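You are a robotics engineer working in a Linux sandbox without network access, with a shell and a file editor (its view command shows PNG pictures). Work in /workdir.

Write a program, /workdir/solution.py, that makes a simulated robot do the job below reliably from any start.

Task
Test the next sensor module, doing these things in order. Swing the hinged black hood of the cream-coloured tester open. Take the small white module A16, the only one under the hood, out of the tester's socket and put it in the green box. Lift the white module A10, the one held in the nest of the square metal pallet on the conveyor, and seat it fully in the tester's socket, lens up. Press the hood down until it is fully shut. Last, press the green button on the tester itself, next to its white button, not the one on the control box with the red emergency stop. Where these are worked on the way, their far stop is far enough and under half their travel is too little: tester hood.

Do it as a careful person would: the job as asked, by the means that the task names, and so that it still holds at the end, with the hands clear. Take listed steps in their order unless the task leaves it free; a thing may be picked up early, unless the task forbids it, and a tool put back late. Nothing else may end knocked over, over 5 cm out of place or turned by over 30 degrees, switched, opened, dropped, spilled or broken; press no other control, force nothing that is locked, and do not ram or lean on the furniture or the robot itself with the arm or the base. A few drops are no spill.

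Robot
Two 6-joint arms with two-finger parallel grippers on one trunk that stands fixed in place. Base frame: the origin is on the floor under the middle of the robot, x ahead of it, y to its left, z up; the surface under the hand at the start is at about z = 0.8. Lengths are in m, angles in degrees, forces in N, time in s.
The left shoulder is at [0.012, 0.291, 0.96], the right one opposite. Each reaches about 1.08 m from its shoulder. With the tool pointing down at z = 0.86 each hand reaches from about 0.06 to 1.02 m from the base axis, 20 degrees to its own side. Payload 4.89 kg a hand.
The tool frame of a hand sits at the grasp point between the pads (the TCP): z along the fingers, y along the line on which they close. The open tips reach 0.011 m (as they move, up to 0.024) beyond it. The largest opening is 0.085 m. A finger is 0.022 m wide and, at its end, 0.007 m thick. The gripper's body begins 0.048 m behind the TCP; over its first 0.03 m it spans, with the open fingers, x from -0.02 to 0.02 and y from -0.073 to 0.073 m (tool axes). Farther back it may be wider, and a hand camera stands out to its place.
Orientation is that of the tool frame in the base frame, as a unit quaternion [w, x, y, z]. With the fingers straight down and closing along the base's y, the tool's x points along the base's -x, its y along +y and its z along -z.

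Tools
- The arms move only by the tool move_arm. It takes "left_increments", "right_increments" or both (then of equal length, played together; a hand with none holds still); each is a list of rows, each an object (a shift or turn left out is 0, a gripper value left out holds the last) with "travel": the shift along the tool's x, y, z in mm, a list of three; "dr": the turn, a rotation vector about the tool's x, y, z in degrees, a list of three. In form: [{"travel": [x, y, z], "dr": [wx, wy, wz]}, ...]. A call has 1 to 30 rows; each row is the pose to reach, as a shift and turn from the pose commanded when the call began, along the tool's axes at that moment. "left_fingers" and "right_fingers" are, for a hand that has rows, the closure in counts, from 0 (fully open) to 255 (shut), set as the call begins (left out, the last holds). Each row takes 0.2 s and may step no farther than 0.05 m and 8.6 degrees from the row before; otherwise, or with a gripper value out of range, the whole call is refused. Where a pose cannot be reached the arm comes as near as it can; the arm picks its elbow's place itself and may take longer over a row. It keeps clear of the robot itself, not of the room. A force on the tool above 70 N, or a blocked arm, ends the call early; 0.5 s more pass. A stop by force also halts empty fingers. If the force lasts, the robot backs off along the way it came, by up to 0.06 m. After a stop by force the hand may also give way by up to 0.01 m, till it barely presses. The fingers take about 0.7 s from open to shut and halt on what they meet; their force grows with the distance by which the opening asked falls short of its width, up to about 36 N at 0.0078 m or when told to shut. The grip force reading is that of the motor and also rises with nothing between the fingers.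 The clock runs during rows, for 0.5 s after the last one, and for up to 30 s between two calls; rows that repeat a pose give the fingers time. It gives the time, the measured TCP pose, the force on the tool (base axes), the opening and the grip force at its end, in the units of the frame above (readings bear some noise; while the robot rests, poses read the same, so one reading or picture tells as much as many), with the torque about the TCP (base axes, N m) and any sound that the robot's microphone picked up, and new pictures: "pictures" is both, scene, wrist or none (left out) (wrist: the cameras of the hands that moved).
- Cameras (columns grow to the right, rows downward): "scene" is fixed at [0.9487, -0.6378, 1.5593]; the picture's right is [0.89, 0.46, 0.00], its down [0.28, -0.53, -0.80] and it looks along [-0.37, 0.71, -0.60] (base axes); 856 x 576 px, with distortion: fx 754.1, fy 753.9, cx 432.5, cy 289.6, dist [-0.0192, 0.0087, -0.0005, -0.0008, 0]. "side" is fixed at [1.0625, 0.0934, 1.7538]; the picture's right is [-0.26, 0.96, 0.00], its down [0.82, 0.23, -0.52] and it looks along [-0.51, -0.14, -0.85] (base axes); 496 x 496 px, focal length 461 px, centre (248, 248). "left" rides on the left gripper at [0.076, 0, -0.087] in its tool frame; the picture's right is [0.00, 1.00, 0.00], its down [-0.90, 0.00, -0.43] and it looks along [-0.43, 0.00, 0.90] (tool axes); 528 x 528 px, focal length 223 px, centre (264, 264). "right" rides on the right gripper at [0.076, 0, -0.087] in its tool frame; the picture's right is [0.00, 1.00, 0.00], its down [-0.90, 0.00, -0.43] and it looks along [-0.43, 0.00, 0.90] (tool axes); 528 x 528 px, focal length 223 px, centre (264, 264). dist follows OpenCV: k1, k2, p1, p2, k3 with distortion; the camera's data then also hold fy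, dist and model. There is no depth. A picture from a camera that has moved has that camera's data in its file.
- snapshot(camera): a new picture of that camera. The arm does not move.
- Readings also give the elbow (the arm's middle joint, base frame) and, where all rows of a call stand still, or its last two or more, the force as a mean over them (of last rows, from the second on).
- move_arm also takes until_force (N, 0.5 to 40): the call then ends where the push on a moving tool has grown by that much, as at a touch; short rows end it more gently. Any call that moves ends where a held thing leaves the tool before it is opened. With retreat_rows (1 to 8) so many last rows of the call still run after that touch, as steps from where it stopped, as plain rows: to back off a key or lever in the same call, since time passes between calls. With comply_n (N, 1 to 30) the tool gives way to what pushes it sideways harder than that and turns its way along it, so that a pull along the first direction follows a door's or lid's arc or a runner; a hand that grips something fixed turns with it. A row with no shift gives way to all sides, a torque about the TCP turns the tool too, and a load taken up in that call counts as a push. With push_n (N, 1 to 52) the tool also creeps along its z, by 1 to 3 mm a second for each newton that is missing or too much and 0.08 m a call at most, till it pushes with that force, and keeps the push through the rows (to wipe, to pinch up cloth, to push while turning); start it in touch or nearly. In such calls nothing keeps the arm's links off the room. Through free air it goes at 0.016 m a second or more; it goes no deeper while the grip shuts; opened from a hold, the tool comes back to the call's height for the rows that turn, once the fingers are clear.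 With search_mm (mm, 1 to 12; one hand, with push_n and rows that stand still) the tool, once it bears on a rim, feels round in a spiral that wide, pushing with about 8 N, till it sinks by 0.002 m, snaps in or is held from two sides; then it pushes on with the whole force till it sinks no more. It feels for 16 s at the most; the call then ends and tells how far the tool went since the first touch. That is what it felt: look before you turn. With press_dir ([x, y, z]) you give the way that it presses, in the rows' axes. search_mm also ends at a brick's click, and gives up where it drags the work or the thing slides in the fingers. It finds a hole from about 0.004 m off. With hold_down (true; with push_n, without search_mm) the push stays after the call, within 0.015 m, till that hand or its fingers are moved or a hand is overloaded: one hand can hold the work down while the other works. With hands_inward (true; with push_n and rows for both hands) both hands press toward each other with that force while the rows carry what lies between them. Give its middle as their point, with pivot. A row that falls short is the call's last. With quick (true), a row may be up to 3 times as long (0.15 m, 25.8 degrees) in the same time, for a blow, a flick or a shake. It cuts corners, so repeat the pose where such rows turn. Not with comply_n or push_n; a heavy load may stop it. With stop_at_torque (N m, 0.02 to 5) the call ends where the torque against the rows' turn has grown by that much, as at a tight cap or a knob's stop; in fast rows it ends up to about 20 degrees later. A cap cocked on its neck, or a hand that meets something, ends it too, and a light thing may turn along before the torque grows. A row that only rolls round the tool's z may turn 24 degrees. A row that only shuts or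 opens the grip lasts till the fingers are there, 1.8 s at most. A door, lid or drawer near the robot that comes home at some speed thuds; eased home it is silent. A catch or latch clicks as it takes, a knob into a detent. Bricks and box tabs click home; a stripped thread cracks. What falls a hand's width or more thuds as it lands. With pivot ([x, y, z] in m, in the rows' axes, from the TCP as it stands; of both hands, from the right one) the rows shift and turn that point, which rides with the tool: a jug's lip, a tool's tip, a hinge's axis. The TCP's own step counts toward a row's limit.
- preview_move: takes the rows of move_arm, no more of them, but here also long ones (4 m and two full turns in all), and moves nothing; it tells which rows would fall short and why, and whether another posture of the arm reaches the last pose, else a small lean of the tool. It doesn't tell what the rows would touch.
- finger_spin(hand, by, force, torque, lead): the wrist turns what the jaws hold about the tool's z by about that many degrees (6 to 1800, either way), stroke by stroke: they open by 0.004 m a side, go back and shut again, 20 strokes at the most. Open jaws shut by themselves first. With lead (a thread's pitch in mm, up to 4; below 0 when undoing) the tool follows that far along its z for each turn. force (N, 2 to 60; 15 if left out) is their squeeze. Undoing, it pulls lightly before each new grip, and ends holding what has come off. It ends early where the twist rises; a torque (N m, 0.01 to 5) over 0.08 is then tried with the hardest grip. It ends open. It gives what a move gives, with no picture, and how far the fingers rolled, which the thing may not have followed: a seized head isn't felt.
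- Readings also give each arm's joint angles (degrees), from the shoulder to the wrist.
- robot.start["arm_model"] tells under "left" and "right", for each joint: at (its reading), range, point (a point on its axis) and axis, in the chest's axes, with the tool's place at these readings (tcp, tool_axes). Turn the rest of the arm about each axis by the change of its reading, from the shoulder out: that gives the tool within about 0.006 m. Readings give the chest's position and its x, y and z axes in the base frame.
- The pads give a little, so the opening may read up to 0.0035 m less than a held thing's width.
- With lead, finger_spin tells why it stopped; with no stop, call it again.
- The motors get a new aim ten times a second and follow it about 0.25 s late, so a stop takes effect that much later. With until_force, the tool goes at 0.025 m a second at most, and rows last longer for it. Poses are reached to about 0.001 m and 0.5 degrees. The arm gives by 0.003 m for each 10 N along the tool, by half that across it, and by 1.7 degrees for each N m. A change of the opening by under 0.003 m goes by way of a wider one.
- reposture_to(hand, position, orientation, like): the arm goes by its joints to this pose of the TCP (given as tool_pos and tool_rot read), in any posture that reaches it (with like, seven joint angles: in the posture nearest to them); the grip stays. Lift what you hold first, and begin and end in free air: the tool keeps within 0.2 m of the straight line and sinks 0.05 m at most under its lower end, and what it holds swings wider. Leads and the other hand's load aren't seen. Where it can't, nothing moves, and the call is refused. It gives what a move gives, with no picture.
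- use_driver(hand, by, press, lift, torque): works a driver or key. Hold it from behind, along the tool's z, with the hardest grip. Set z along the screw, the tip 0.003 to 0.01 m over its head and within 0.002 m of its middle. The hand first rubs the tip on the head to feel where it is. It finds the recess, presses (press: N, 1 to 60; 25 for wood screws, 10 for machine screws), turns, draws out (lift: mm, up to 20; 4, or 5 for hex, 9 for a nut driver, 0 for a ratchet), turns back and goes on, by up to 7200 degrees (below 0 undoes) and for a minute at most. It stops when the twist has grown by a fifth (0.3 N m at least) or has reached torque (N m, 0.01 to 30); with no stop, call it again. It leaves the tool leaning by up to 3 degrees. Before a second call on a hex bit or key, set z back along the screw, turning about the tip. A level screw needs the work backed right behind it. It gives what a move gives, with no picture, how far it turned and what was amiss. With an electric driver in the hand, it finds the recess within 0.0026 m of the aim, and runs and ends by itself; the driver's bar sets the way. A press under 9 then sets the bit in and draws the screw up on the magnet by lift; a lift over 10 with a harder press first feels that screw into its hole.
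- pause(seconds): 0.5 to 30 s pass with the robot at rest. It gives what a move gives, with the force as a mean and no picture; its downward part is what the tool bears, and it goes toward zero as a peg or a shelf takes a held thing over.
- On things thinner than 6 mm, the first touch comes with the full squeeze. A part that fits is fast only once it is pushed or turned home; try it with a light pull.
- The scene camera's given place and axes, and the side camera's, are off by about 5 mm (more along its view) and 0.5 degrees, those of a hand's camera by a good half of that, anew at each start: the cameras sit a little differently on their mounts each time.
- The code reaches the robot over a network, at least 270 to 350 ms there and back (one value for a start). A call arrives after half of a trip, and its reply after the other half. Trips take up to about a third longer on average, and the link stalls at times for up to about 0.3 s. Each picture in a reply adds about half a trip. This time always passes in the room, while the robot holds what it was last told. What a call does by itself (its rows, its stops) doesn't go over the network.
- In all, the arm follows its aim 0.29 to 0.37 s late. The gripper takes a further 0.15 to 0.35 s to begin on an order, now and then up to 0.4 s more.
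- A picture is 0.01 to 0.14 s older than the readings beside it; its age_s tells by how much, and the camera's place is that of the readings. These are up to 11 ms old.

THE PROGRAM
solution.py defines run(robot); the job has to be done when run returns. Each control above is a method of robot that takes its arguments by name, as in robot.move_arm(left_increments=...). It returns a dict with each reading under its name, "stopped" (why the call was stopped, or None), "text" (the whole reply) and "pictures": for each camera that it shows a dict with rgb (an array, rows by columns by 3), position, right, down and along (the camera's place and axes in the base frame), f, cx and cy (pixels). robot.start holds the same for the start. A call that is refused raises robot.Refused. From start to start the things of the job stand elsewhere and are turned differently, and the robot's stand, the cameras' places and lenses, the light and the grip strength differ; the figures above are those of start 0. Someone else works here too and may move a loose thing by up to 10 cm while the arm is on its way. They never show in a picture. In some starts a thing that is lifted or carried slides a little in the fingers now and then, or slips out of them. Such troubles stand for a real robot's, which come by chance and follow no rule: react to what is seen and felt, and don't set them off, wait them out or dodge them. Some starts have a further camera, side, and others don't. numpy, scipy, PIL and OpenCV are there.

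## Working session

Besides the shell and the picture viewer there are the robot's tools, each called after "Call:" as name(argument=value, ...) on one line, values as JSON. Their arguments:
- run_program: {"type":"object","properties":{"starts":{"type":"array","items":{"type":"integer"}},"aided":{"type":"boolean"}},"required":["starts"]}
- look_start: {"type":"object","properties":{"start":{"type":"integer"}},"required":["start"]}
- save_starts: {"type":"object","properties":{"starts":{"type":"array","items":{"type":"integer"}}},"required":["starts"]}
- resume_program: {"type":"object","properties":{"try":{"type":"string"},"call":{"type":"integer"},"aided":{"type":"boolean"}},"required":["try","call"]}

Start 0 reads:
clock: 0.0
left_tool_pos: [0.4561, 0.1302, 1.1555]
left_tool_rot: [0.0, 0.0, 1.0, 0.0]
left_ft_force: [-0.1, -0.8, 0.2]
left_torque: [-0.02, -0.02, -0.01]
left_opening: 0.0852
left_finger_force: 0.1
left_joint angles: [20.3, -2.7, 0.0, 90.7, 88.1, 90.0, 20.3]
left_elbow: [0.0403, 0.4183, 1.3857]
right_tool_pos: [0.5345, -0.3382, 1.1277]
right_tool_rot: [0.0, 0.0, 1.0, 0.0]
right_ft_force: [0.0, -0.3, -0.5]
right_torque: [0.02, 0.01, 0.01]
right_opening: 0.0854
right_finger_force: 0.0
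right_joint angles: [-6.3, -3.9, 0.0, 96.0, 92.1, 90.0, -6.3]
right_elbow: [0.0332, -0.4129, 1.3865]
chest position: [0.0001, -0.0, 0.96]
chest axes: [[1.0, -0.0002, 0.0], [0.0002, 1.0, 0.0], [0.0, 0.0, 1.0]]
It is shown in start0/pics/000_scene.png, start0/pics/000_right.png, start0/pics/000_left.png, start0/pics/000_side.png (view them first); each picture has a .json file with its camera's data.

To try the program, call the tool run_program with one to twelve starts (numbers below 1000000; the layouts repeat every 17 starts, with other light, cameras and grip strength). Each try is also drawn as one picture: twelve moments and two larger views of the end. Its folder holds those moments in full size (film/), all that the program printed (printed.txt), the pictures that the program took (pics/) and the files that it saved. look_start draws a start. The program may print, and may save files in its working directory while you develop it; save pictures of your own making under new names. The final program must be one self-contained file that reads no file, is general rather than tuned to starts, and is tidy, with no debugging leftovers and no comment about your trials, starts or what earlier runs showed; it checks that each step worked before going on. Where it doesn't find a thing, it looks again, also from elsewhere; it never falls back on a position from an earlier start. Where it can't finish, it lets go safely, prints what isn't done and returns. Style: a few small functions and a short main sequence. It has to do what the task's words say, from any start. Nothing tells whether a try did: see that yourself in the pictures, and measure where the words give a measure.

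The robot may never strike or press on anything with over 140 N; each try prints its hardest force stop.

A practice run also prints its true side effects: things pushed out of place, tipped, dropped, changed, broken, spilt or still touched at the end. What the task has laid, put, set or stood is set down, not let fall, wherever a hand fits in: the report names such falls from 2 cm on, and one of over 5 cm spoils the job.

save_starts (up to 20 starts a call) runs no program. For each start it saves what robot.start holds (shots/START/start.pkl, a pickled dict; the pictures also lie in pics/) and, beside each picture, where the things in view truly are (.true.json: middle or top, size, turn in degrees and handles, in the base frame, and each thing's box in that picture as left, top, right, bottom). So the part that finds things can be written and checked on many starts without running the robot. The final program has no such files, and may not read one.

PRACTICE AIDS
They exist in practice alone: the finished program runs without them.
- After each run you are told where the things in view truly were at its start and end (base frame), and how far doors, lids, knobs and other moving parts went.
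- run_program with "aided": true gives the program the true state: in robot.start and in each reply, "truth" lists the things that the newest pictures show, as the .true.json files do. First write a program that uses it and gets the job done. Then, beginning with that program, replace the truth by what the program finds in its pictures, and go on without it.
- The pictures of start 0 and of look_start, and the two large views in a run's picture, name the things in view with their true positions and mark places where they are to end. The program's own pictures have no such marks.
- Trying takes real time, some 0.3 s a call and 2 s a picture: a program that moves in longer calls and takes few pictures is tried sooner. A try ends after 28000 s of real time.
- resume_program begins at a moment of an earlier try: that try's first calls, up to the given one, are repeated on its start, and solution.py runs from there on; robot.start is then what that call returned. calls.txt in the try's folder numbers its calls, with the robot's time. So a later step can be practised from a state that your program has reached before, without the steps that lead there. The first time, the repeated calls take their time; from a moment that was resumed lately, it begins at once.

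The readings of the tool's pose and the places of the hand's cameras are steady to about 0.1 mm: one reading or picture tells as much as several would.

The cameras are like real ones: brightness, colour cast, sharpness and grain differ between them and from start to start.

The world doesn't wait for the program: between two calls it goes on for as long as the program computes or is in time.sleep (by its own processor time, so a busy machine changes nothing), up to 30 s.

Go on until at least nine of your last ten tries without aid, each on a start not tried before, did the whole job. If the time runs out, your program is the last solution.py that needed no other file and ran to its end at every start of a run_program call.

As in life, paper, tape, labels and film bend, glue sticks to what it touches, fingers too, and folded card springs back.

```bash
cd /workdir; ls -laR . | head -50; cat start0/pics/*.json; nproc; free -g; python3 -c "import cv2, numpy, scipy; print(cv2.__version__, numpy.__version__, scipy.__version__)"; pip list 2>/dev/null
```

```text
.:
total 16
drwxr-xr-x  4 agent agent 4096 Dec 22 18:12 .
drwxr-xr-x 22 root  root  4096 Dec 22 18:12 ..
drwxr-xr-x  2 agent agent 4096 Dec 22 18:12 pics
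drwxr-xr-x  3 agent agent 4096 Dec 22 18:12 start0

./pics:
total 8
drwxr-xr-x 2 agent agent 4096 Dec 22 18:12 .
drwxr-xr-x 4 agent agent 4096 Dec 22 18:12 ..

./start0:
total 12
drwxr-xr-x 3 agent agent 4096 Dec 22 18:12 .
drwxr-xr-x 4 agent agent 4096 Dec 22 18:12 ..
drwxr-xr-x 2 agent agent 4096 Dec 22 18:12 pics

./start0/pics:
total 1804
drwxr-xr-x 2 agent agent   4096 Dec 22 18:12 .
drwxr-xr-x 3 agent agent   4096 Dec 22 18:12 ..
-rw-r--r-- 1 agent agent    194 Jan  1  1970 000_left.json
-rw-r--r-- 1 agent agent 350631 Jan  1  1970 000_left.png
-rw-r--r-- 1 agent agent    196 Jan  1  1970 000_right.json
-rw-r--r-- 1 agent agent 356377 Jan  1  1970 000_right.png
-rw-r--r-- 1 agent agent    277 Jan  1  1970 000_scene.json
-rw-r--r-- 1 agent agent 707767 Jan  1  1970 000_scene.png
-rw-r--r-- 1 agent agent    197 Jan  1  1970 000_side.json
-rw-r--r-- 1 agent agent 397508 Jan  1  1970 000_side.png
{"position": [0.3798, 0.1299, 1.2428], "right": [-0.0012, 1.0, 0.0006], "down": [0.9024, 0.0008, 0.4309], "along": [0.4309, 0.001, -0.9024], "f": 222.8, "cx": 264.0, "cy": 264.0, "age_s": 0.026}{"position": [0.4583, -0.3369, 1.2139], "right": [-0.0011, 1.0, 0.0007], "down": [0.9024, 0.0007, 0.4309], "along": [0.4309, 0.0011, -0.9024], "f": 222.8, "cx": 264.0, "cy": 264.0, "age_s": 0.036}{"position": [0.9487, -0.6378, 1.5593], "right": [0.8876, 0.4607, 0.0], "down": [0.2766, -0.533, -0.7996], "along": [-0.3684, 0.7097, -0.6005], "f": 754.1, "cx": 432.5, "cy": 289.6, "fy": 753.9, "dist": [-0.0192, 0.0087, -0.0005, -0.0008, 0], "model": "radial", "age_s": 0.087}{"position": [1.0625, 0.0934, 1.7538], "right": [-0.2646, 0.9644, 0.0], "down": [0.8209, 0.2253, -0.5247], "along": [-0.506, -0.1388, -0.8513], "f": 461.4, "cx": 248.0, "cy": 248.0, "age_s": 0.103}2
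               total        used        free      shared  buff/cache   available
Mem:               3           0           3           0           0           3
Swap:              0           0           0
4.12.0 2.3.5 1.16.1
```

View /workdir/start0/pics/000_scene.png

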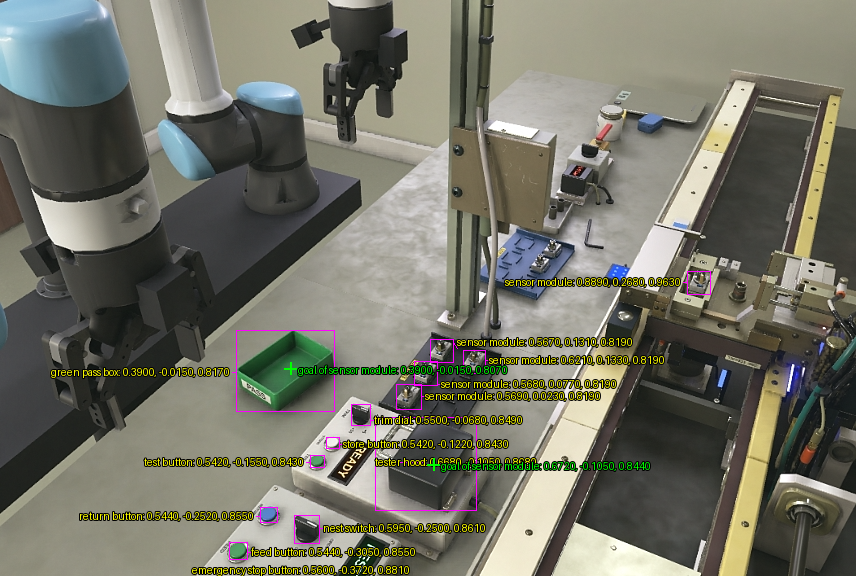

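View /workdir/start0/pics/000_right.png

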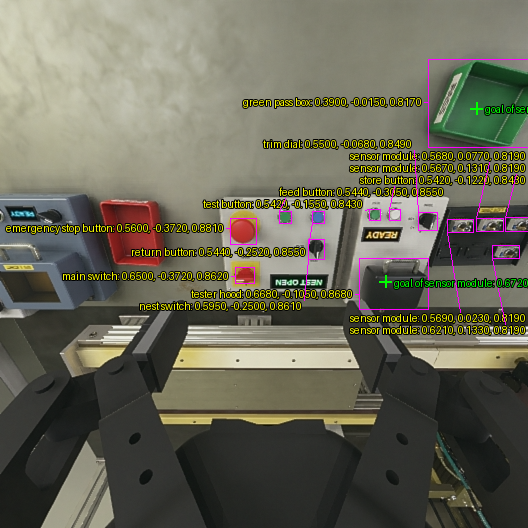

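View /workdir/start0/pics/000_left.png

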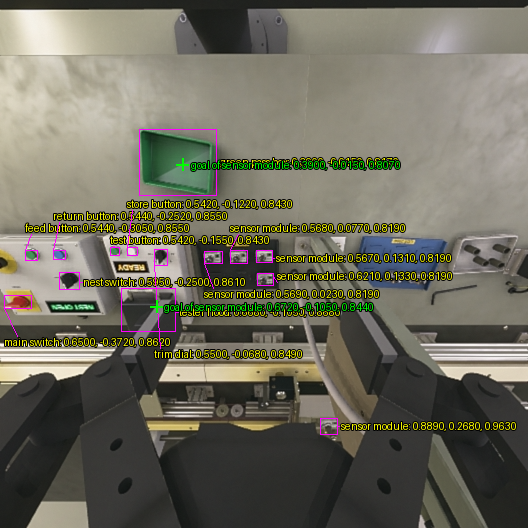

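View /workdir/start0/pics/000_side.png

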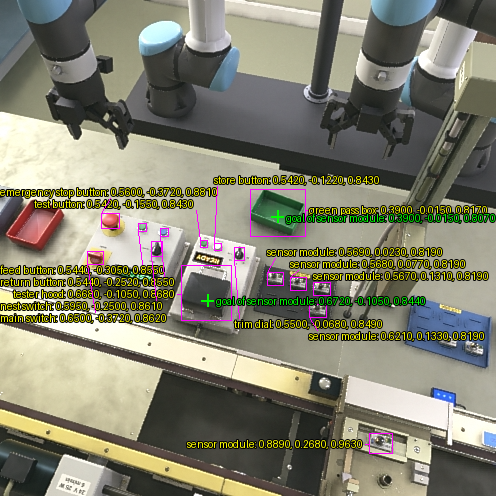

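Call:
save_starts(starts=[0,1,2,3,4,5,6,7,8,9,10,11,12,13,14,15,16])

```text
shots/0: start.pkl, pics/000_scene.true.json, pics/000_right.true.json, pics/000_left.true.json, pics/000_side.true.json
shots/1: start.pkl, pics/000_scene.true.json, pics/000_right.true.json, pics/000_left.true.json, pics/000_side.true.json
shots/2: start.pkl, pics/000_scene.true.json, pics/000_right.true.json, pics/000_left.true.json, pics/000_side.true.json
shots/3: start.pkl, pics/000_scene.true.json, pics/000_right.true.json, pics/000_left.true.json, pics/000_side.true.json
shots/4: start.pkl, pics/000_scene.true.json, pics/000_right.true.json, pics/000_left.true.json, pics/000_side.true.json
shots/5: start.pkl, pics/000_scene.true.json, pics/000_right.true.json, pics/000_left.true.json, pics/000_side.true.json
shots/6: start.pkl, pics/000_scene.true.json, pics/000_right.true.json, pics/000_left.true.json, pics/000_side.true.json
shots/7: start.pkl, pics/000_scene.true.json, pics/000_right.true.json, pics/000_left.true.json, pics/000_side.true.json
shots/8: start.pkl, pics/000_scene.true.json, pics/000_right.true.json, pics/000_left.true.json, pics/000_side.true.json
shots/9: start.pkl, pics/000_scene.true.json, pics/000_right.true.json, pics/000_left.true.json, pics/000_side.true.json
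shots/10: start.pkl, pics/000_scene.true.json, pics/000_right.true.json, pics/000_left.true.json, pics/000_side.true.json
shots/11: start.pkl, pics/000_scene.true.json, pics/000_right.true.json, pics/000_left.true.json, pics/000_side.true.json
shots/12: start.pkl, pics/000_scene.true.json, pics/000_right.true.json, pics/000_left.true.json, pics/000_side.true.json
shots/13: start.pkl, pics/000_scene.true.json, pics/000_right.true.json, pics/000_left.true.json, pics/000_side.true.json
shots/14: start.pkl, pics/000_scene.true.json, pics/000_right.true.json, pics/000_left.true.json, pics/000_side.true.json
shots/15: start.pkl, pics/000_scene.true.json, pics/000_right.true.json, pics/000_left.true.json, pics/000_side.true.json
shots/16: start.pkl, pics/000_scene.true.json, pics/000_right.true.json, pics/000_left.true.json, pics/000_side.true.json
```

```bash
cd /workdir; ls -R shots/0; cat shots/0/pics/000_scene.true.json; echo; python3 -c "
import pickle
s=pickle.load(open('shots/0/start.pkl','rb'))
for k,v in s.items():
    if k=='pictures':
        for c,p in v.items(): print(c,{a:(b if a!='rgb' else b.shape) for a,b in p.items()})
    else: print(k,v)
"
```

```text
shots/0:
pics
start.pkl

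shots/0/pics:
000_left.json
000_left.png
000_left.true.json
000_right.json
000_right.png
000_right.true.json
000_scene.json
000_scene.png
000_scene.true.json
000_side.json
000_side.png
000_side.true.json
{"time_s": 0.0, "things": [{"name": "tester hood", "centre": [0.668, -0.105, 0.868], "handles": [[0.613, -0.105, 0.872]], "moves": "turns", "axis": [0.0, 1.0, 0.0], "pivot": [0.711, 0.2, 0.844], "now": -0.0, "shut_open": [0.0, 105.0], "box": [375, 417, 476, 510]}, {"name": "green pass box", "centre": [0.39, -0.015, 0.817], "size": [0.084, 0.115, 0.034], "yaw": -10.0, "tilt": 0, "foot_top_z": [0.8, 0.834], "box": [236, 330, 334, 411]}, {"name": "sensor module", "centre": [0.889, 0.268, 0.963], "size": [0.034, 0.022, 0.027], "yaw": -90.0, "tilt": 0, "foot_top_z": [0.949, 0.976], "box": [687, 271, 710, 294]}, {"name": "tester socket", "top": [0.672, -0.105, 0.844], "size": [0.037, 0.025], "yaw": -90.0}, {"name": "test button", "centre": [0.542, -0.155, 0.843], "handles": [[0.542, -0.155, 0.847]], "moves": "slides", "axis": [0.0, 0.0, -1.0], "now": -0.0, "shut_open": [0.0, 0.003], "box": [310, 455, 324, 467]}, {"name": "emergency stop button", "centre": [0.56, -0.372, 0.881], "handles": [[0.56, -0.372, 0.883]], "moves": "slides", "axis": [0.0, 0.0, -1.0], "now": 0.0, "shut_open": [0.0, 0.007], "box": [192, 577, 219, 582]}, {"name": "feed button", "centre": [0.544, -0.305, 0.855], "handles": [[0.544, -0.305, 0.859]], "moves": "slides", "axis": [0.0, 0.0, -1.0], "now": -0.0, "shut_open": [0.0, 0.003], "box": [229, 542, 247, 559]}, {"name": "return button", "centre": [0.544, -0.252, 0.855], "handles": [[0.544, -0.252, 0.859]], "moves": "slides", "axis": [0.0, 0.0, -1.0], "now": -0.0, "shut_open": [0.0, 0.003], "box": [260, 507, 277, 522]}, {"name": "nest switch", "centre": [0.595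, -0.25, 0.861], "handles": [[0.595, -0.25, 0.867]], "moves": "turns", "axis": [0.0, 0.0, -1.0], "pivot": [0.595, -0.25, 0.852], "now": 0.0, "shut_open": [0.0, 90.0], "box": [294, 515, 319, 543]}, {"name": "main switch", "centre": [0.65, -0.372, 0.862], "handles": [[0.65, -0.372, 0.868]], "moves": "turns", "axis": [0.0, 0.0, -1.0], "pivot": [0.65, -0.372, 0.854], "now": 90.0, "shut_open": [0.0, 90.0]}, {"name": "store button", "centre": [0.542, -0.122, 0.843], "handles": [[0.542, -0.122, 0.847]], "moves": "slides", "axis": [0.0, 0.0, -1.0], "now": -0.0, "shut_open": [0.0, 0.003], "box": [326, 437, 339, 448]}, {"name": "sensor module", "centre": [0.567, 0.131, 0.819], "size": [0.034, 0.022, 0.027], "yaw": -89.0, "tilt": 0, "foot_top_z": [0.805, 0.832], "box": [430, 339, 453, 362]}, {"name": "sensor module", "centre": [0.568, 0.077, 0.819], "size": [0.034, 0.022, 0.027], "yaw": -89.0, "tilt": 0, "foot_top_z": [0.805, 0.832], "box": [414, 361, 437, 385]}, {"name": "sensor module", "centre": [0.569, 0.023, 0.819], "size": [0.034, 0.022, 0.027], "yaw": -89.0, "tilt": 0, "foot_top_z": [0.805, 0.832], "box": [396, 384, 421, 409]}, {"name": "trim dial", "centre": [0.55, -0.068, 0.849], "handles": [[0.55, -0.068, 0.855]], "moves": "turns", "axis": [0.0, 0.0, -1.0], "pivot": [0.55, -0.068, 0.84], "now": 0.0, "shut_open": [-90.0, 90.0], "box": [351, 404, 370, 425]}, {"name": "sensor module", "centre": [0.621, 0.133, 0.819], "size": [0.034, 0.022, 0.027], "yaw": -89.0, "tilt": 0, "foot_top_z": [0.805, 0.832], "box": [463, 350, 485, 373]}]}
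stopped None
text clock: 0.0
left_tool_pos: [0.4561, 0.1302, 1.1555]
left_tool_rot: [0.0, 0.0, 1.0, 0.0]
left_ft_force: [-0.1, -0.8, 0.2]
left_torque: [-0.02, -0.02, -0.01]
left_opening: 0.0852
left_finger_force: 0.1
left_joint angles: [20.3, -2.7, 0.0, 90.7, 88.1, 90.0, 20.3]
left_elbow: [0.0403, 0.4183, 1.3857]
right_tool_pos: [0.5345, -0.3382, 1.1277]
right_tool_rot: [0.0, 0.0, 1.0, 0.0]
right_ft_force: [0.0, -0.3, -0.5]
right_torque: [0.02, 0.01, 0.01]
right_opening: 0.0854
right_finger_force: 0.0
right_joint angles: [-6.3, -3.9, 0.0, 96.0, 92.1, 90.0, -6.3]
right_elbow: [0.0332, -0.4129, 1.3865]
chest position: [0.0001, -0.0, 0.96]
chest axes: [[1.0, -0.0002, 0.0], [0.0002, 1.0, 0.0], [0.0, 0.0, 1.0]]
clock 0.0
left_tool_pos [0.4561, 0.1302, 1.1555]
left_tool_rot [0.0, 0.0, 1.0, 0.0]
left_ft_force [-0.1, -0.8, 0.2]
left_torque [-0.02, -0.02, -0.01]
left_opening 0.0852
left_finger_force 0.1
left_joint angles [20.3, -2.7, 0.0, 90.7, 88.1, 90.0, 20.3]
left_elbow [0.0403, 0.4183, 1.3857]
right_tool_pos [0.5345, -0.3382, 1.1277]
right_tool_rot [0.0, 0.0, 1.0, 0.0]
right_ft_force [0.0, -0.3, -0.5]
right_torque [0.02, 0.01, 0.01]
right_opening 0.0854
right_finger_force 0.0
right_joint angles [-6.3, -3.9, 0.0, 96.0, 92.1, 90.0, -6.3]
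right_elbow [0.0332, -0.4129, 1.3865]
chest position [0.0001, -0.0, 0.96]
chest axes [[1.0, -0.0002, 0.0], [0.0002, 1.0, 0.0], [0.0, 0.0, 1.0]]
scene {'position': array([ 0.9487, -0.6378,  1.5593]), 'right': array([0.8876, 0.4607, 0.    ]), 'down': array([ 0.2766, -0.533 , -0.7996]), 'along': array([-0.3684,  0.7097, -0.6005]), 'f': 754.1, 'cx': 432.5, 'cy': 289.6, 'fy': 753.9, 'dist': array([-0.0192,  0.0087, -0.0005, -0.0008,  0.    ]), 'model': 'radial', 'age_s': 0.087, 'rgb': (576, 856, 3)}
right {'position': array([ 0.4583, -0.3369,  1.2139]), 'right': array([-1.1e-03,  1.0e+00,  7.0e-04]), 'down': array([9.024e-01, 7.000e-04, 4.309e-01]), 'along': array([ 0.4309,  0.0011, -0.9024]), 'f': 222.8, 'cx': 264.0, 'cy': 264.0, 'age_s': 0.036, 'rgb': (528, 528, 3)}
left {'position': array([0.3798, 0.1299, 1.2428]), 'right': array([-1.2e-03,  1.0e+00,  6.0e-04]), 'down': array([9.024e-01, 8.000e-04, 4.309e-01]), 'along': array([ 0.4309,  0.001 , -0.9024]), 'f': 222.8, 'cx': 264.0, 'cy': 264.0, 'age_s': 0.026, 'rgb': (528, 528, 3)}
side {'position': array([1.0625, 0.0934, 1.7538]), 'right': array([-0.2646,  0.9644,  0.    ]), 'down': array([ 0.8209,  0.2253, -0.5247]), 'along': array([-0.506 , -0.1388, -0.8513]), 'f': 461.4, 'cx': 248.0, 'cy': 248.0, 'age_s': 0.103, 'rgb': (496, 496, 3)}
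arm_model {'left': {'at': [20.35, -2.65, 0.0, 90.74, 88.09, 90.0, 20.33], 'range': [[-170.0, 170.0], [-95.0, 112.0], [0.0, 0.0], [2.0, 164.0], [-66.0, 273.0], [-170.0, 170.0], [-175.0, 175.0]], 'point': [[0.06, 0.42, 0.0], [0.012, 0.2906, 0.0], [0.012, 0.2906, 0.0], [0.0391, 0.4203, 0.4245], [0.4065, 0.2841, 0.4376], [0.3623, 0.165, 0.4376], [0.4561, 0.1302, 0.3376]], 'axis': [[0.0, 0.0, -1.0], [0.3477, 0.9376, 0.0], [0.0, 0.0, 0.0], [0.3477, 0.9376, 0.0], [-0.3477, -0.9376, 0.0], [0.9376, -0.3477, 0.0], [0.0, 0.0001, 1.0]], 'slides': [False, False, False, False, False, False, False], 'tcp': [0.4561, 0.1302, 0.1956], 'tool_axes': [[-1.0, 0.0002, 0.0], [0.0002, 1.0, -0.0001], [0.0, -0.0001, -1.0]]}, 'right': {'at': [-6.35, -3.94, 0.0, 96.02, 92.08, 90.0, -6.33], 'range': [[-170.0, 170.0], [-95.0, 112.0], [0.0, 0.0], [2.0, 164.0], [-66.0, 273.0], [-170.0, 170.0], [-175.0, 175.0]], 'point': [[0.06, -0.42, 0.0], [0.0753, -0.2828, 0.0], [0.0753, -0.2828, 0.0], [0.0317, -0.4098, 0.424], [0.4211, -0.4531, 0.4098], [0.4351, -0.3269, 0.4098], [0.5345, -0.338, 0.3098]], 'axis': [[0.0, 0.0, 1.0], [0.1106, 0.9939, 0.0], [0.0, 0.0, 0.0], [0.1106, 0.9939, 0.0], [-0.1106, -0.9939, 0.0], [-0.9939, 0.1106, 0.0], [0.0, 0.0, -1.0]], 'slides': [False, False, False, False, False, False, False], 'tcp': [0.5345, -0.338, 0.1677], 'tool_axes': [[-1.0, 0.0003, 0.0], [0.0003, 1.0, 0.0], [0.0, 0.0, -1.0]]}}
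```

```bash
cd /workdir; mkdir -p dev; cat > dev/summ.py <<'E'
import pickle, json, glob, numpy as np, cv2
for i in range(17):
    s=pickle.load(open(f'shots/{i}/start.pkl','rb'))
    th={}
    mods=[]
    for f in glob.glob(f'shots/{i}/pics/*.true.json'):
        for t in json.load(open(f))['things']:
            if t['name']=='sensor module':
                if t['centre'] not in [m['centre'] for m in mods]: mods.append(t)
            else: th[t['name']]=t
    print(i, [k for k in ('scene','side','left','right') if k in s], 'L',s['left_tool_pos'],'R',s['right_tool_pos'],'chest',s['chest position'],s['chest axes'][0], 'scene',s['scene']['position'], s['scene']['f'], s['scene']['rgb'].shape, s['left']['f'], s['left']['rgb'].shape)
    h=th['tester hood']
    print('   hood',h['centre'],h['handles'],h['axis'],h['pivot'],h['shut_open'],'socket',th.get('tester socket'))
    print('   btn',th['test button']['centre'],th['store button']['centre'],'box',th['green pass box']['centre'],th['green pass box']['yaw'],th['green pass box']['size'])
    print('   mods',[(m['centre'],m['yaw']) for m in mods])
    print('   other',[k for k in th])
ims=[pickle.load(open(f'shots/{i}/start.pkl','rb'))['scene']['rgb'] for i in range(17)]
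for k in range(0,17,6):
    sub=[cv2.resize(x,(856,576)) for x in ims[k:k+6]]
    while len(sub)<6: sub.append(np.zeros_like(sub[0]))
    cv2.imwrite(f'dev/m{k}.png',np.vstack([np.hstack(sub[j:j+2]) for j in (0,2,4)])[:,:,::-1])
E
python3 dev/summ.py
```

```text
Traceback (most recent call last):
  File "/workdir/dev/summ.py", line 11, in <module>
    print(i, [k for k in ('scene','side','left','right') if k in s], 'L',s['left_tool_pos'],'R',s['right_tool_pos'],'chest',s['chest position'],s['chest axes'][0], 'scene',s['scene']['position'], s['scene']['f'], s['scene']['rgb'].shape, s['left']['f'], s['left']['rgb'].shape)
                                                                                                                                                                            ~^^^^^^^^^
KeyError: 'scene'
```

```bash
cd /workdir; sed -i "s/s\['scene'\]/P['scene']/g; s/s\['left'\]/P['left']/g; s/if k in s\]/if k in P]/; s/    th={}/    th={}; P=s['pictures']/; s/'rb'))\['scene'\]/'rb'))['pictures']['scene']/" dev/summ.py; python3 dev/summ.py
```

```text
0 ['scene', 'side', 'left', 'right'] L [0.4561, 0.1302, 1.1555] R [0.5345, -0.3382, 1.1277] chest [0.0001, -0.0, 0.96] [1.0, -0.0002, 0.0] scene [ 0.9487 -0.6378  1.5593] 754.1 (576, 856, 3) 222.8 (528, 528, 3)
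   hood [0.668, -0.105, 0.868] [[0.613, -0.105, 0.872]] [0.0, 1.0, 0.0] [0.711, 0.2, 0.844] [0.0, 105.0] socket {'name': 'tester socket', 'top': [0.672, -0.105, 0.844], 'size': [0.037, 0.025], 'yaw': -90.0}
   btn [0.542, -0.155, 0.843] [0.542, -0.122, 0.843] box [0.39, -0.015, 0.817] -10.0 [0.084, 0.115, 0.034]
   mods [([0.889, 0.268, 0.963], -90.0), ([0.567, 0.131, 0.819], -89.0), ([0.568, 0.077, 0.819], -89.0), ([0.569, 0.023, 0.819], -89.0), ([0.621, 0.133, 0.819], -89.0)]
   other ['tester hood', 'green pass box', 'tester socket', 'test button', 'emergency stop button', 'feed button', 'return button', 'nest switch', 'main switch', 'store button', 'trim dial']
1 ['scene', 'side', 'left', 'right'] L [0.4367, 0.1845, 1.1226] R [0.5274, -0.1894, 1.1214] chest [-0.0001, -0.0002, 0.9599] [1.0, -0.0002, 0.0] scene [ 1.0011 -0.1903  1.691 ] 737.4 (576, 856, 3) 222.8 (528, 528, 3)
   hood [0.618, -0.055, 0.868] [[0.563, -0.055, 0.872]] [0.0, 1.0, 0.0] [0.661, 0.25, 0.844] [0.0, 105.0] socket {'name': 'tester socket', 'top': [0.622, -0.055, 0.844], 'size': [0.037, 0.025], 'yaw': -90.0}
   btn [0.492, -0.105, 0.843] [0.492, -0.072, 0.843] box [0.295, -0.025, 0.817] -168.0 [0.084, 0.115, 0.034]
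   mods [([0.839, 0.318, 0.963], -90.0), ([0.517, 0.181, 0.819], -89.0), ([0.518, 0.127, 0.819], -89.0), ([0.571, 0.183, 0.819], -89.0), ([0.519, 0.073, 0.819], -89.0)]
   other ['tester hood', 'green pass box', 'tester socket', 'test button', 'nest switch', 'return button', 'emergency stop button', 'feed button', 'main switch', 'store button', 'trim dial']
2 ['scene', 'side', 'left', 'right'] L [0.4389, 0.1797, 1.1737] R [0.6167, -0.3492, 1.125] chest [0.0002, 0.0, 0.9599] [1.0, 0.0, 0.0] scene [1.1777 0.1855 1.6088] 544.8 (576, 856, 3) 222.8 (528, 528, 3)
   hood [0.618, -0.055, 0.868] [[0.563, -0.055, 0.872]] [0.0, 1.0, 0.0] [0.661, 0.25, 0.844] [0.0, 105.0] socket {'name': 'tester socket', 'top': [0.622, -0.055, 0.844], 'size': [0.037, 0.025], 'yaw': -90.0}Traceback (most recent call last):
  File "/workdir/dev/summ.py", line 14, in <module>
    print('   btn',th['test button']['centre'],th['store button']['centre'],'box',th['green pass box']['centre'],th['green pass box']['yaw'],th['green pass box']['size'])
                                               ~~^^^^^^^^^^^^^^^^
KeyError: 'store button'
```

```bash
cd /workdir; sed -i "s/th\['store button'\]\['centre'\]/th.get('store button',{}).get('centre')/; s/th\['test button'\]\['centre'\]/th.get('test button',{}).get('centre')/; /other/d" dev/summ.py; python3 dev/summ.py
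```

```text
0 ['scene', 'side', 'left', 'right'] L [0.4561, 0.1302, 1.1555] R [0.5345, -0.3382, 1.1277] chest [0.0001, -0.0, 0.96] [1.0, -0.0002, 0.0] scene [ 0.9487 -0.6378  1.5593] 754.1 (576, 856, 3) 222.8 (528, 528, 3)
   hood [0.668, -0.105, 0.868] [[0.613, -0.105, 0.872]] [0.0, 1.0, 0.0] [0.711, 0.2, 0.844] [0.0, 105.0] socket {'name': 'tester socket', 'top': [0.672, -0.105, 0.844], 'size': [0.037, 0.025], 'yaw': -90.0}
   btn [0.542, -0.155, 0.843] [0.542, -0.122, 0.843] box [0.39, -0.015, 0.817] -10.0 [0.084, 0.115, 0.034]
   mods [([0.889, 0.268, 0.963], -90.0), ([0.567, 0.131, 0.819], -89.0), ([0.568, 0.077, 0.819], -89.0), ([0.569, 0.023, 0.819], -89.0), ([0.621, 0.133, 0.819], -89.0)]
1 ['scene', 'side', 'left', 'right'] L [0.4367, 0.1845, 1.1226] R [0.5274, -0.1894, 1.1214] chest [-0.0001, -0.0002, 0.9599] [1.0, -0.0002, 0.0] scene [ 1.0011 -0.1903  1.691 ] 737.4 (576, 856, 3) 222.8 (528, 528, 3)
   hood [0.618, -0.055, 0.868] [[0.563, -0.055, 0.872]] [0.0, 1.0, 0.0] [0.661, 0.25, 0.844] [0.0, 105.0] socket {'name': 'tester socket', 'top': [0.622, -0.055, 0.844], 'size': [0.037, 0.025], 'yaw': -90.0}
   btn [0.492, -0.105, 0.843] [0.492, -0.072, 0.843] box [0.295, -0.025, 0.817] -168.0 [0.084, 0.115, 0.034]
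   mods [([0.839, 0.318, 0.963], -90.0), ([0.517, 0.181, 0.819], -89.0), ([0.518, 0.127, 0.819], -89.0), ([0.571, 0.183, 0.819], -89.0), ([0.519, 0.073, 0.819], -89.0)]
2 ['scene', 'side', 'left', 'right'] L [0.4389, 0.1797, 1.1737] R [0.6167, -0.3492, 1.125] chest [0.0002, 0.0, 0.9599] [1.0, 0.0, 0.0] scene [1.1777 0.1855 1.6088] 544.8 (576, 856, 3) 222.8 (528, 528, 3)
   hood [0.618, -0.055, 0.868] [[0.563, -0.055, 0.872]] [0.0, 1.0, 0.0] [0.661, 0.25, 0.844] [0.0, 105.0] socket {'name': 'tester socket', 'top': [0.622, -0.055, 0.844], 'size': [0.037, 0.025], 'yaw': -90.0}
   btn [0.492, -0.105, 0.843] None box [0.234, 0.016, 0.817] -20.0 [0.084, 0.115, 0.034]
   mods [([0.839, 0.318, 0.963], -90.0), ([0.517, 0.181, 0.819], -88.0), ([0.518, 0.127, 0.819], -88.0), ([0.571, 0.183, 0.819], -88.0), ([0.519, 0.073, 0.819], -88.0)]
3 ['scene', 'side', 'left', 'right'] L [0.4427, 0.1695, 1.1438] R [0.5345, -0.1684, 1.0984] chest [0.0002, 0.0001, 0.96] [1.0, -0.0002, 0.0] scene [0.9858 0.1549 1.762 ] 497.1 (576, 856, 3) 222.8 (528, 528, 3)
   hood [0.618, -0.005, 0.868] [[0.563, -0.005, 0.872]] [0.0, 1.0, 0.0] [0.661, 0.3, 0.844] [0.0, 105.0] socket {'name': 'tester socket', 'top': [0.622, -0.005, 0.844], 'size': [0.037, 0.025], 'yaw': -90.0}
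   btn [0.492, -0.055, 0.843] [0.492, -0.022, 0.843] box [0.28, 0.079, 0.817] -143.0 [0.084, 0.115, 0.034]
   mods [([0.839, 0.368, 0.963], -90.0), ([0.518, 0.177, 0.819], -89.0), ([0.519, 0.123, 0.819], -89.0), ([0.517, 0.231, 0.819], -89.0)]
4 ['scene', 'side', 'left', 'right'] L [0.4632, 0.1028, 1.1243] R [0.5573, -0.3558, 1.13] chest [-0.0003, 0.0001, 0.9601] [1.0, 0.0, 0.0] scene [ 1.1363 -0.4408  1.5884] 736.7 (576, 856, 3) 222.8 (528, 528, 3)
   hood [0.668, -0.105, 0.868] [[0.613, -0.105, 0.872]] [0.0, 1.0, 0.0] [0.711, 0.2, 0.844] [0.0, 105.0] socket {'name': 'tester socket', 'top': [0.672, -0.105, 0.844], 'size': [0.037, 0.025], 'yaw': -90.0}
   btn [0.542, -0.155, 0.843] None box [0.294, -0.023, 0.817] -51.0 [0.084, 0.115, 0.034]
   mods [([0.889, 0.268, 0.963], -90.0), ([0.567, 0.131, 0.819], -88.0), ([0.568, 0.077, 0.819], -88.0), ([0.569, 0.023, 0.819], -88.0), ([0.621, 0.133, 0.819], -88.0)]
5 ['scene', 'side', 'left', 'right'] L [0.5167, 0.2173, 1.1693] R [0.5312, -0.1792, 1.1932] chest [-0.0002, 0.0001, 0.9601] [1.0, -0.0002, 0.0] scene [1.193  0.244  1.6061] 539.2 (576, 856, 3) 222.8 (528, 528, 3)
   hood [0.668, -0.005, 0.868] [[0.613, -0.005, 0.872]] [0.0, 1.0, 0.0] [0.711, 0.3, 0.844] [0.0, 105.0] socket {'name': 'tester socket', 'top': [0.672, -0.005, 0.844], 'size': [0.037, 0.025], 'yaw': -90.0}
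   btn [0.542, -0.055, 0.843] None box [0.326, -0.032, 0.817] 139.0 [0.084, 0.115, 0.034]
   mods [([0.889, 0.368, 0.963], -90.0), ([0.567, 0.231, 0.819], -89.0), ([0.568, 0.177, 0.819], -89.0), ([0.621, 0.233, 0.819], -89.0), ([0.569, 0.123, 0.819], -89.0)]
6 ['scene', 'side', 'left', 'right'] L [0.4461, 0.1599, 1.2024] R [0.4728, -0.301, 1.1644] chest [-0.0, -0.0, 0.9599] [1.0, 0.0, 0.0] scene [1.2328 0.2867 1.5013] 591.7 (576, 856, 3) 222.8 (528, 528, 3)
   hood [0.668, -0.105, 0.868] [[0.613, -0.105, 0.872]] [0.0, 1.0, 0.0] [0.711, 0.2, 0.844] [0.0, 105.0] socket {'name': 'tester socket', 'top': [0.672, -0.105, 0.844], 'size': [0.037, 0.025], 'yaw': -90.0}
   btn [0.542, -0.155, 0.843] [0.542, -0.122, 0.843] box [0.349, -0.093, 0.817] 64.0 [0.084, 0.115, 0.034]
   mods [([0.889, 0.268, 0.963], -90.0), ([0.567, 0.131, 0.819], -88.0), ([0.568, 0.077, 0.819], -88.0), ([0.621, 0.133, 0.819], -88.0), ([0.569, 0.023, 0.819], -88.0)]
7 ['scene', 'side', 'left', 'right'] L [0.4204, 0.2197, 1.1532] R [0.5351, -0.1673, 1.1273] chest [0.0002, 0.0001, 0.9599] [1.0, 0.0, 0.0] scene [ 1.1312 -0.2182  1.5373] 754.1 (576, 856, 3) 222.8 (528, 528, 3)
   hood [0.618, -0.005, 0.868] [[0.563, -0.005, 0.872]] [0.0, 1.0, 0.0] [0.661, 0.3, 0.844] [0.0, 105.0] socket {'name': 'tester socket', 'top': [0.622, -0.005, 0.844], 'size': [0.037, 0.025], 'yaw': -90.0}
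   btn [0.492, -0.055, 0.843] [0.492, -0.022, 0.843] box [0.273, 0.058, 0.817] -109.0 [0.084, 0.115, 0.034]
   mods [([0.839, 0.368, 0.963], -90.0), ([0.517, 0.231, 0.819], -88.0), ([0.518, 0.177, 0.819], -88.0), ([0.519, 0.123, 0.819], -88.0), ([0.571, 0.233, 0.819], -88.0)]
8 ['scene', 'side', 'left', 'right'] L [0.4234, 0.2136, 1.18] R [0.5205, -0.2082, 1.1718] chest [-0.0001, -0.0, 0.96] [1.0, -0.0002, 0.0] scene [0.943  0.3254 1.7767] 449.6 (576, 856, 3) 222.8 (528, 528, 3)
   hood [0.618, -0.005, 0.868] [[0.563, -0.005, 0.872]] [0.0, 1.0, 0.0] [0.661, 0.3, 0.844] [0.0, 105.0] socket {'name': 'tester socket', 'top': [0.622, -0.005, 0.844], 'size': [0.037, 0.025], 'yaw': -90.0}
   btn [0.492, -0.055, 0.843] [0.492, -0.022, 0.843] box [0.242, 0.018, 0.817] -86.0 [0.084, 0.115, 0.034]
   mods [([0.839, 0.368, 0.963], -90.0), ([0.517, 0.231, 0.819], -89.0), ([0.518, 0.177, 0.819], -89.0), ([0.519, 0.123, 0.819], -89.0), ([0.571, 0.233, 0.819], -89.0)]
9 ['scene', 'side', 'left', 'right'] L [0.4447, 0.1647, 1.1691] R [0.5241, -0.1986, 1.106] chest [0.0002, -0.0001, 0.9601] [1.0, -0.0002, 0.0] scene [1.0876 0.3861 1.5808] 528.2 (576, 856, 3) 222.8 (528, 528, 3)
   hood [0.618, -0.055, 0.868] [[0.563, -0.055, 0.872]] [0.0, 1.0, 0.0] [0.661, 0.25, 0.844] [0.0, 105.0] socket {'name': 'tester socket', 'top': [0.622, -0.055, 0.844], 'size': [0.037, 0.025], 'yaw': -90.0}
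   btn [0.492, -0.105, 0.843] [0.492, -0.072, 0.843] box [0.345, 0.027, 0.817] -68.0 [0.084, 0.115, 0.034]
   mods [([0.839, 0.318, 0.963], -90.0), ([0.517, 0.181, 0.819], -89.0), ([0.518, 0.127, 0.819], -89.0), ([0.519, 0.073, 0.819], -89.0), ([0.571, 0.183, 0.819], -89.0)]
10 ['scene', 'side', 'left', 'right'] L [0.4314, 0.1971, 1.156] R [0.5175, -0.2151, 1.1225] chest [0.0002, 0.0001, 0.9601] [1.0, -0.0002, 0.0] scene [1.0469 0.1114 1.7009] 554.0 (576, 856, 3) 222.8 (528, 528, 3)
   hood [0.618, -0.055, 0.868] [[0.563, -0.055, 0.872]] [0.0, 1.0, 0.0] [0.661, 0.25, 0.844] [0.0, 105.0] socket {'name': 'tester socket', 'top': [0.622, -0.055, 0.844], 'size': [0.037, 0.025], 'yaw': -90.0}
   btn [0.492, -0.105, 0.843] [0.492, -0.072, 0.843] box [0.391, 0.062, 0.817] 150.0 [0.084, 0.115, 0.034]
   mods [([0.839, 0.318, 0.963], -90.0), ([0.517, 0.181, 0.819], -89.0), ([0.518, 0.127, 0.819], -89.0), ([0.571, 0.183, 0.819], -89.0), ([0.519, 0.073, 0.819], -89.0)]
11 ['scene', 'side', 'left', 'right'] L [0.4428, 0.1699, 1.1234] R [0.4965, -0.2599, 1.1073] chest [-0.0001, -0.0002, 0.96] [1.0, -0.0002, 0.0] scene [ 1.0417 -0.3783  1.6053] 754.1 (576, 856, 3) 222.8 (528, 528, 3)
   hood [0.618, -0.055, 0.868] [[0.563, -0.055, 0.872]] [0.0, 1.0, 0.0] [0.661, 0.25, 0.844] [0.0, 105.0] socket {'name': 'tester socket', 'top': [0.622, -0.055, 0.844], 'size': [0.037, 0.025], 'yaw': -90.0}
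   btn [0.492, -0.105, 0.843] [0.492, -0.072, 0.843] box [0.26, -0.022, 0.817] -171.0 [0.084, 0.115, 0.034]
   mods [([0.839, 0.318, 0.963], -90.0), ([0.517, 0.181, 0.819], -89.0), ([0.518, 0.127, 0.819], -89.0), ([0.519, 0.073, 0.819], -89.0), ([0.571, 0.183, 0.819], -89.0)]
12 ['scene', 'side', 'left', 'right'] L [0.4507, 0.1478, 1.1387] R [0.5684, -0.2331, 1.1748] chest [-0.0, -0.0001, 0.9601] [1.0, -0.0002, 0.0] scene [1.0715 0.0342 1.6956] 572.2 (576, 856, 3) 222.8 (528, 528, 3)
   hood [0.618, -0.055, 0.868] [[0.563, -0.055, 0.872]] [0.0, 1.0, 0.0] [0.661, 0.25, 0.844] [0.0, 105.0] socket {'name': 'tester socket', 'top': [0.622, -0.055, 0.844], 'size': [0.037, 0.025], 'yaw': -90.0}
   btn [0.492, -0.105, 0.843] None box [0.312, -0.067, 0.817] 95.0 [0.084, 0.115, 0.034]
   mods [([0.839, 0.318, 0.963], -90.0), ([0.518, 0.127, 0.819], -89.0), ([0.517, 0.181, 0.819], -89.0), ([0.519, 0.073, 0.819], -89.0), ([0.571, 0.183, 0.819], -89.0)]
13 ['scene', 'side', 'left', 'right'] L [0.4442, 0.1665, 1.1524] R [0.5272, -0.1907, 1.1973] chest [0.0001, 0.0, 0.9599] [1.0, -0.0002, 0.0] scene [1.1044 0.5313 1.4958] 569.8 (576, 856, 3) 222.8 (528, 528, 3)
   hood [0.618, -0.005, 0.868] [[0.563, -0.005, 0.872]] [0.0, 1.0, 0.0] [0.661, 0.3, 0.844] [0.0, 105.0] socket {'name': 'tester socket', 'top': [0.622, -0.005, 0.844], 'size': [0.037, 0.025], 'yaw': -90.0}
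   btn [0.492, -0.055, 0.843] [0.492, -0.022, 0.843] box [0.378, 0.023, 0.817] 92.0 [0.084, 0.115, 0.034]
   mods [([0.839, 0.368, 0.963], -90.0), ([0.518, 0.177, 0.819], -89.0), ([0.519, 0.123, 0.819], -89.0), ([0.517, 0.231, 0.819], -89.0)]
14 ['scene', 'side', 'left', 'right'] L [0.4484, 0.1546, 1.1125] R [0.5275, -0.1886, 1.117] chest [-0.0001, -0.0001, 0.9598] [1.0, -0.0002, 0.0] scene [ 1.129  -0.2115  1.5429] 754.1 (576, 856, 3) 222.8 (528, 528, 3)
   hood [0.618, -0.055, 0.868] [[0.563, -0.055, 0.872]] [0.0, 1.0, 0.0] [0.661, 0.25, 0.844] [0.0, 105.0] socket {'name': 'tester socket', 'top': [0.622, -0.055, 0.844], 'size': [0.037, 0.025], 'yaw': -90.0}
   btn [0.492, -0.105, 0.843] [0.492, -0.072, 0.843] box [0.376, 0.084, 0.817] -136.0 [0.084, 0.115, 0.034]
   mods [([0.839, 0.318, 0.963], -90.0), ([0.517, 0.181, 0.819], -89.0), ([0.518, 0.127, 0.819], -89.0), ([0.519, 0.073, 0.819], -89.0), ([0.571, 0.183, 0.819], -89.0)]
15 ['scene', 'side', 'left', 'right'] L [0.4502, 0.1492, 1.136] R [0.497, -0.2592, 1.1732] chest [0.0, -0.0, 0.9601] [1.0, -0.0002, 0.0] scene [0.9955 0.0127 1.7631] 569.0 (576, 856, 3) 222.8 (528, 528, 3)
   hood [0.618, -0.055, 0.868] [[0.563, -0.055, 0.872]] [0.0, 1.0, 0.0] [0.661, 0.25, 0.844] [0.0, 105.0] socket {'name': 'tester socket', 'top': [0.622, -0.055, 0.844], 'size': [0.037, 0.025], 'yaw': -90.0}
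   btn [0.492, -0.105, 0.843] None box [0.346, 0.009, 0.817] -99.0 [0.084, 0.115, 0.034]
   mods [([0.839, 0.318, 0.963], -90.0), ([0.518, 0.127, 0.819], -89.0), ([0.517, 0.181, 0.819], -89.0), ([0.519, 0.073, 0.819], -89.0), ([0.571, 0.183, 0.819], -89.0)]
16 ['scene', 'side', 'left', 'right'] L [0.4271, 0.2062, 1.1216] R [0.6576, -0.3978, 1.1084] chest [0.0, -0.0, 0.96] [1.0, -0.0002, 0.0] scene [ 1.1774 -0.004   1.6634] 631.0 (576, 856, 3) 222.8 (528, 528, 3)
   hood [0.618, -0.055, 0.868] [[0.563, -0.055, 0.872]] [0.0, 1.0, 0.0] [0.661, 0.25, 0.844] [0.0, 105.0] socket {'name': 'tester socket', 'top': [0.622, -0.055, 0.844], 'size': [0.037, 0.025], 'yaw': -90.0}
   btn [0.492, -0.105, 0.843] None box [0.345, -0.067, 0.817] 67.0 [0.084, 0.115, 0.034]
   mods [([0.839, 0.318, 0.963], -90.0), ([0.517, 0.181, 0.819], -89.0), ([0.518, 0.127, 0.819], -89.0), ([0.571, 0.183, 0.819], -89.0), ([0.519, 0.073, 0.819], -89.0)]
```

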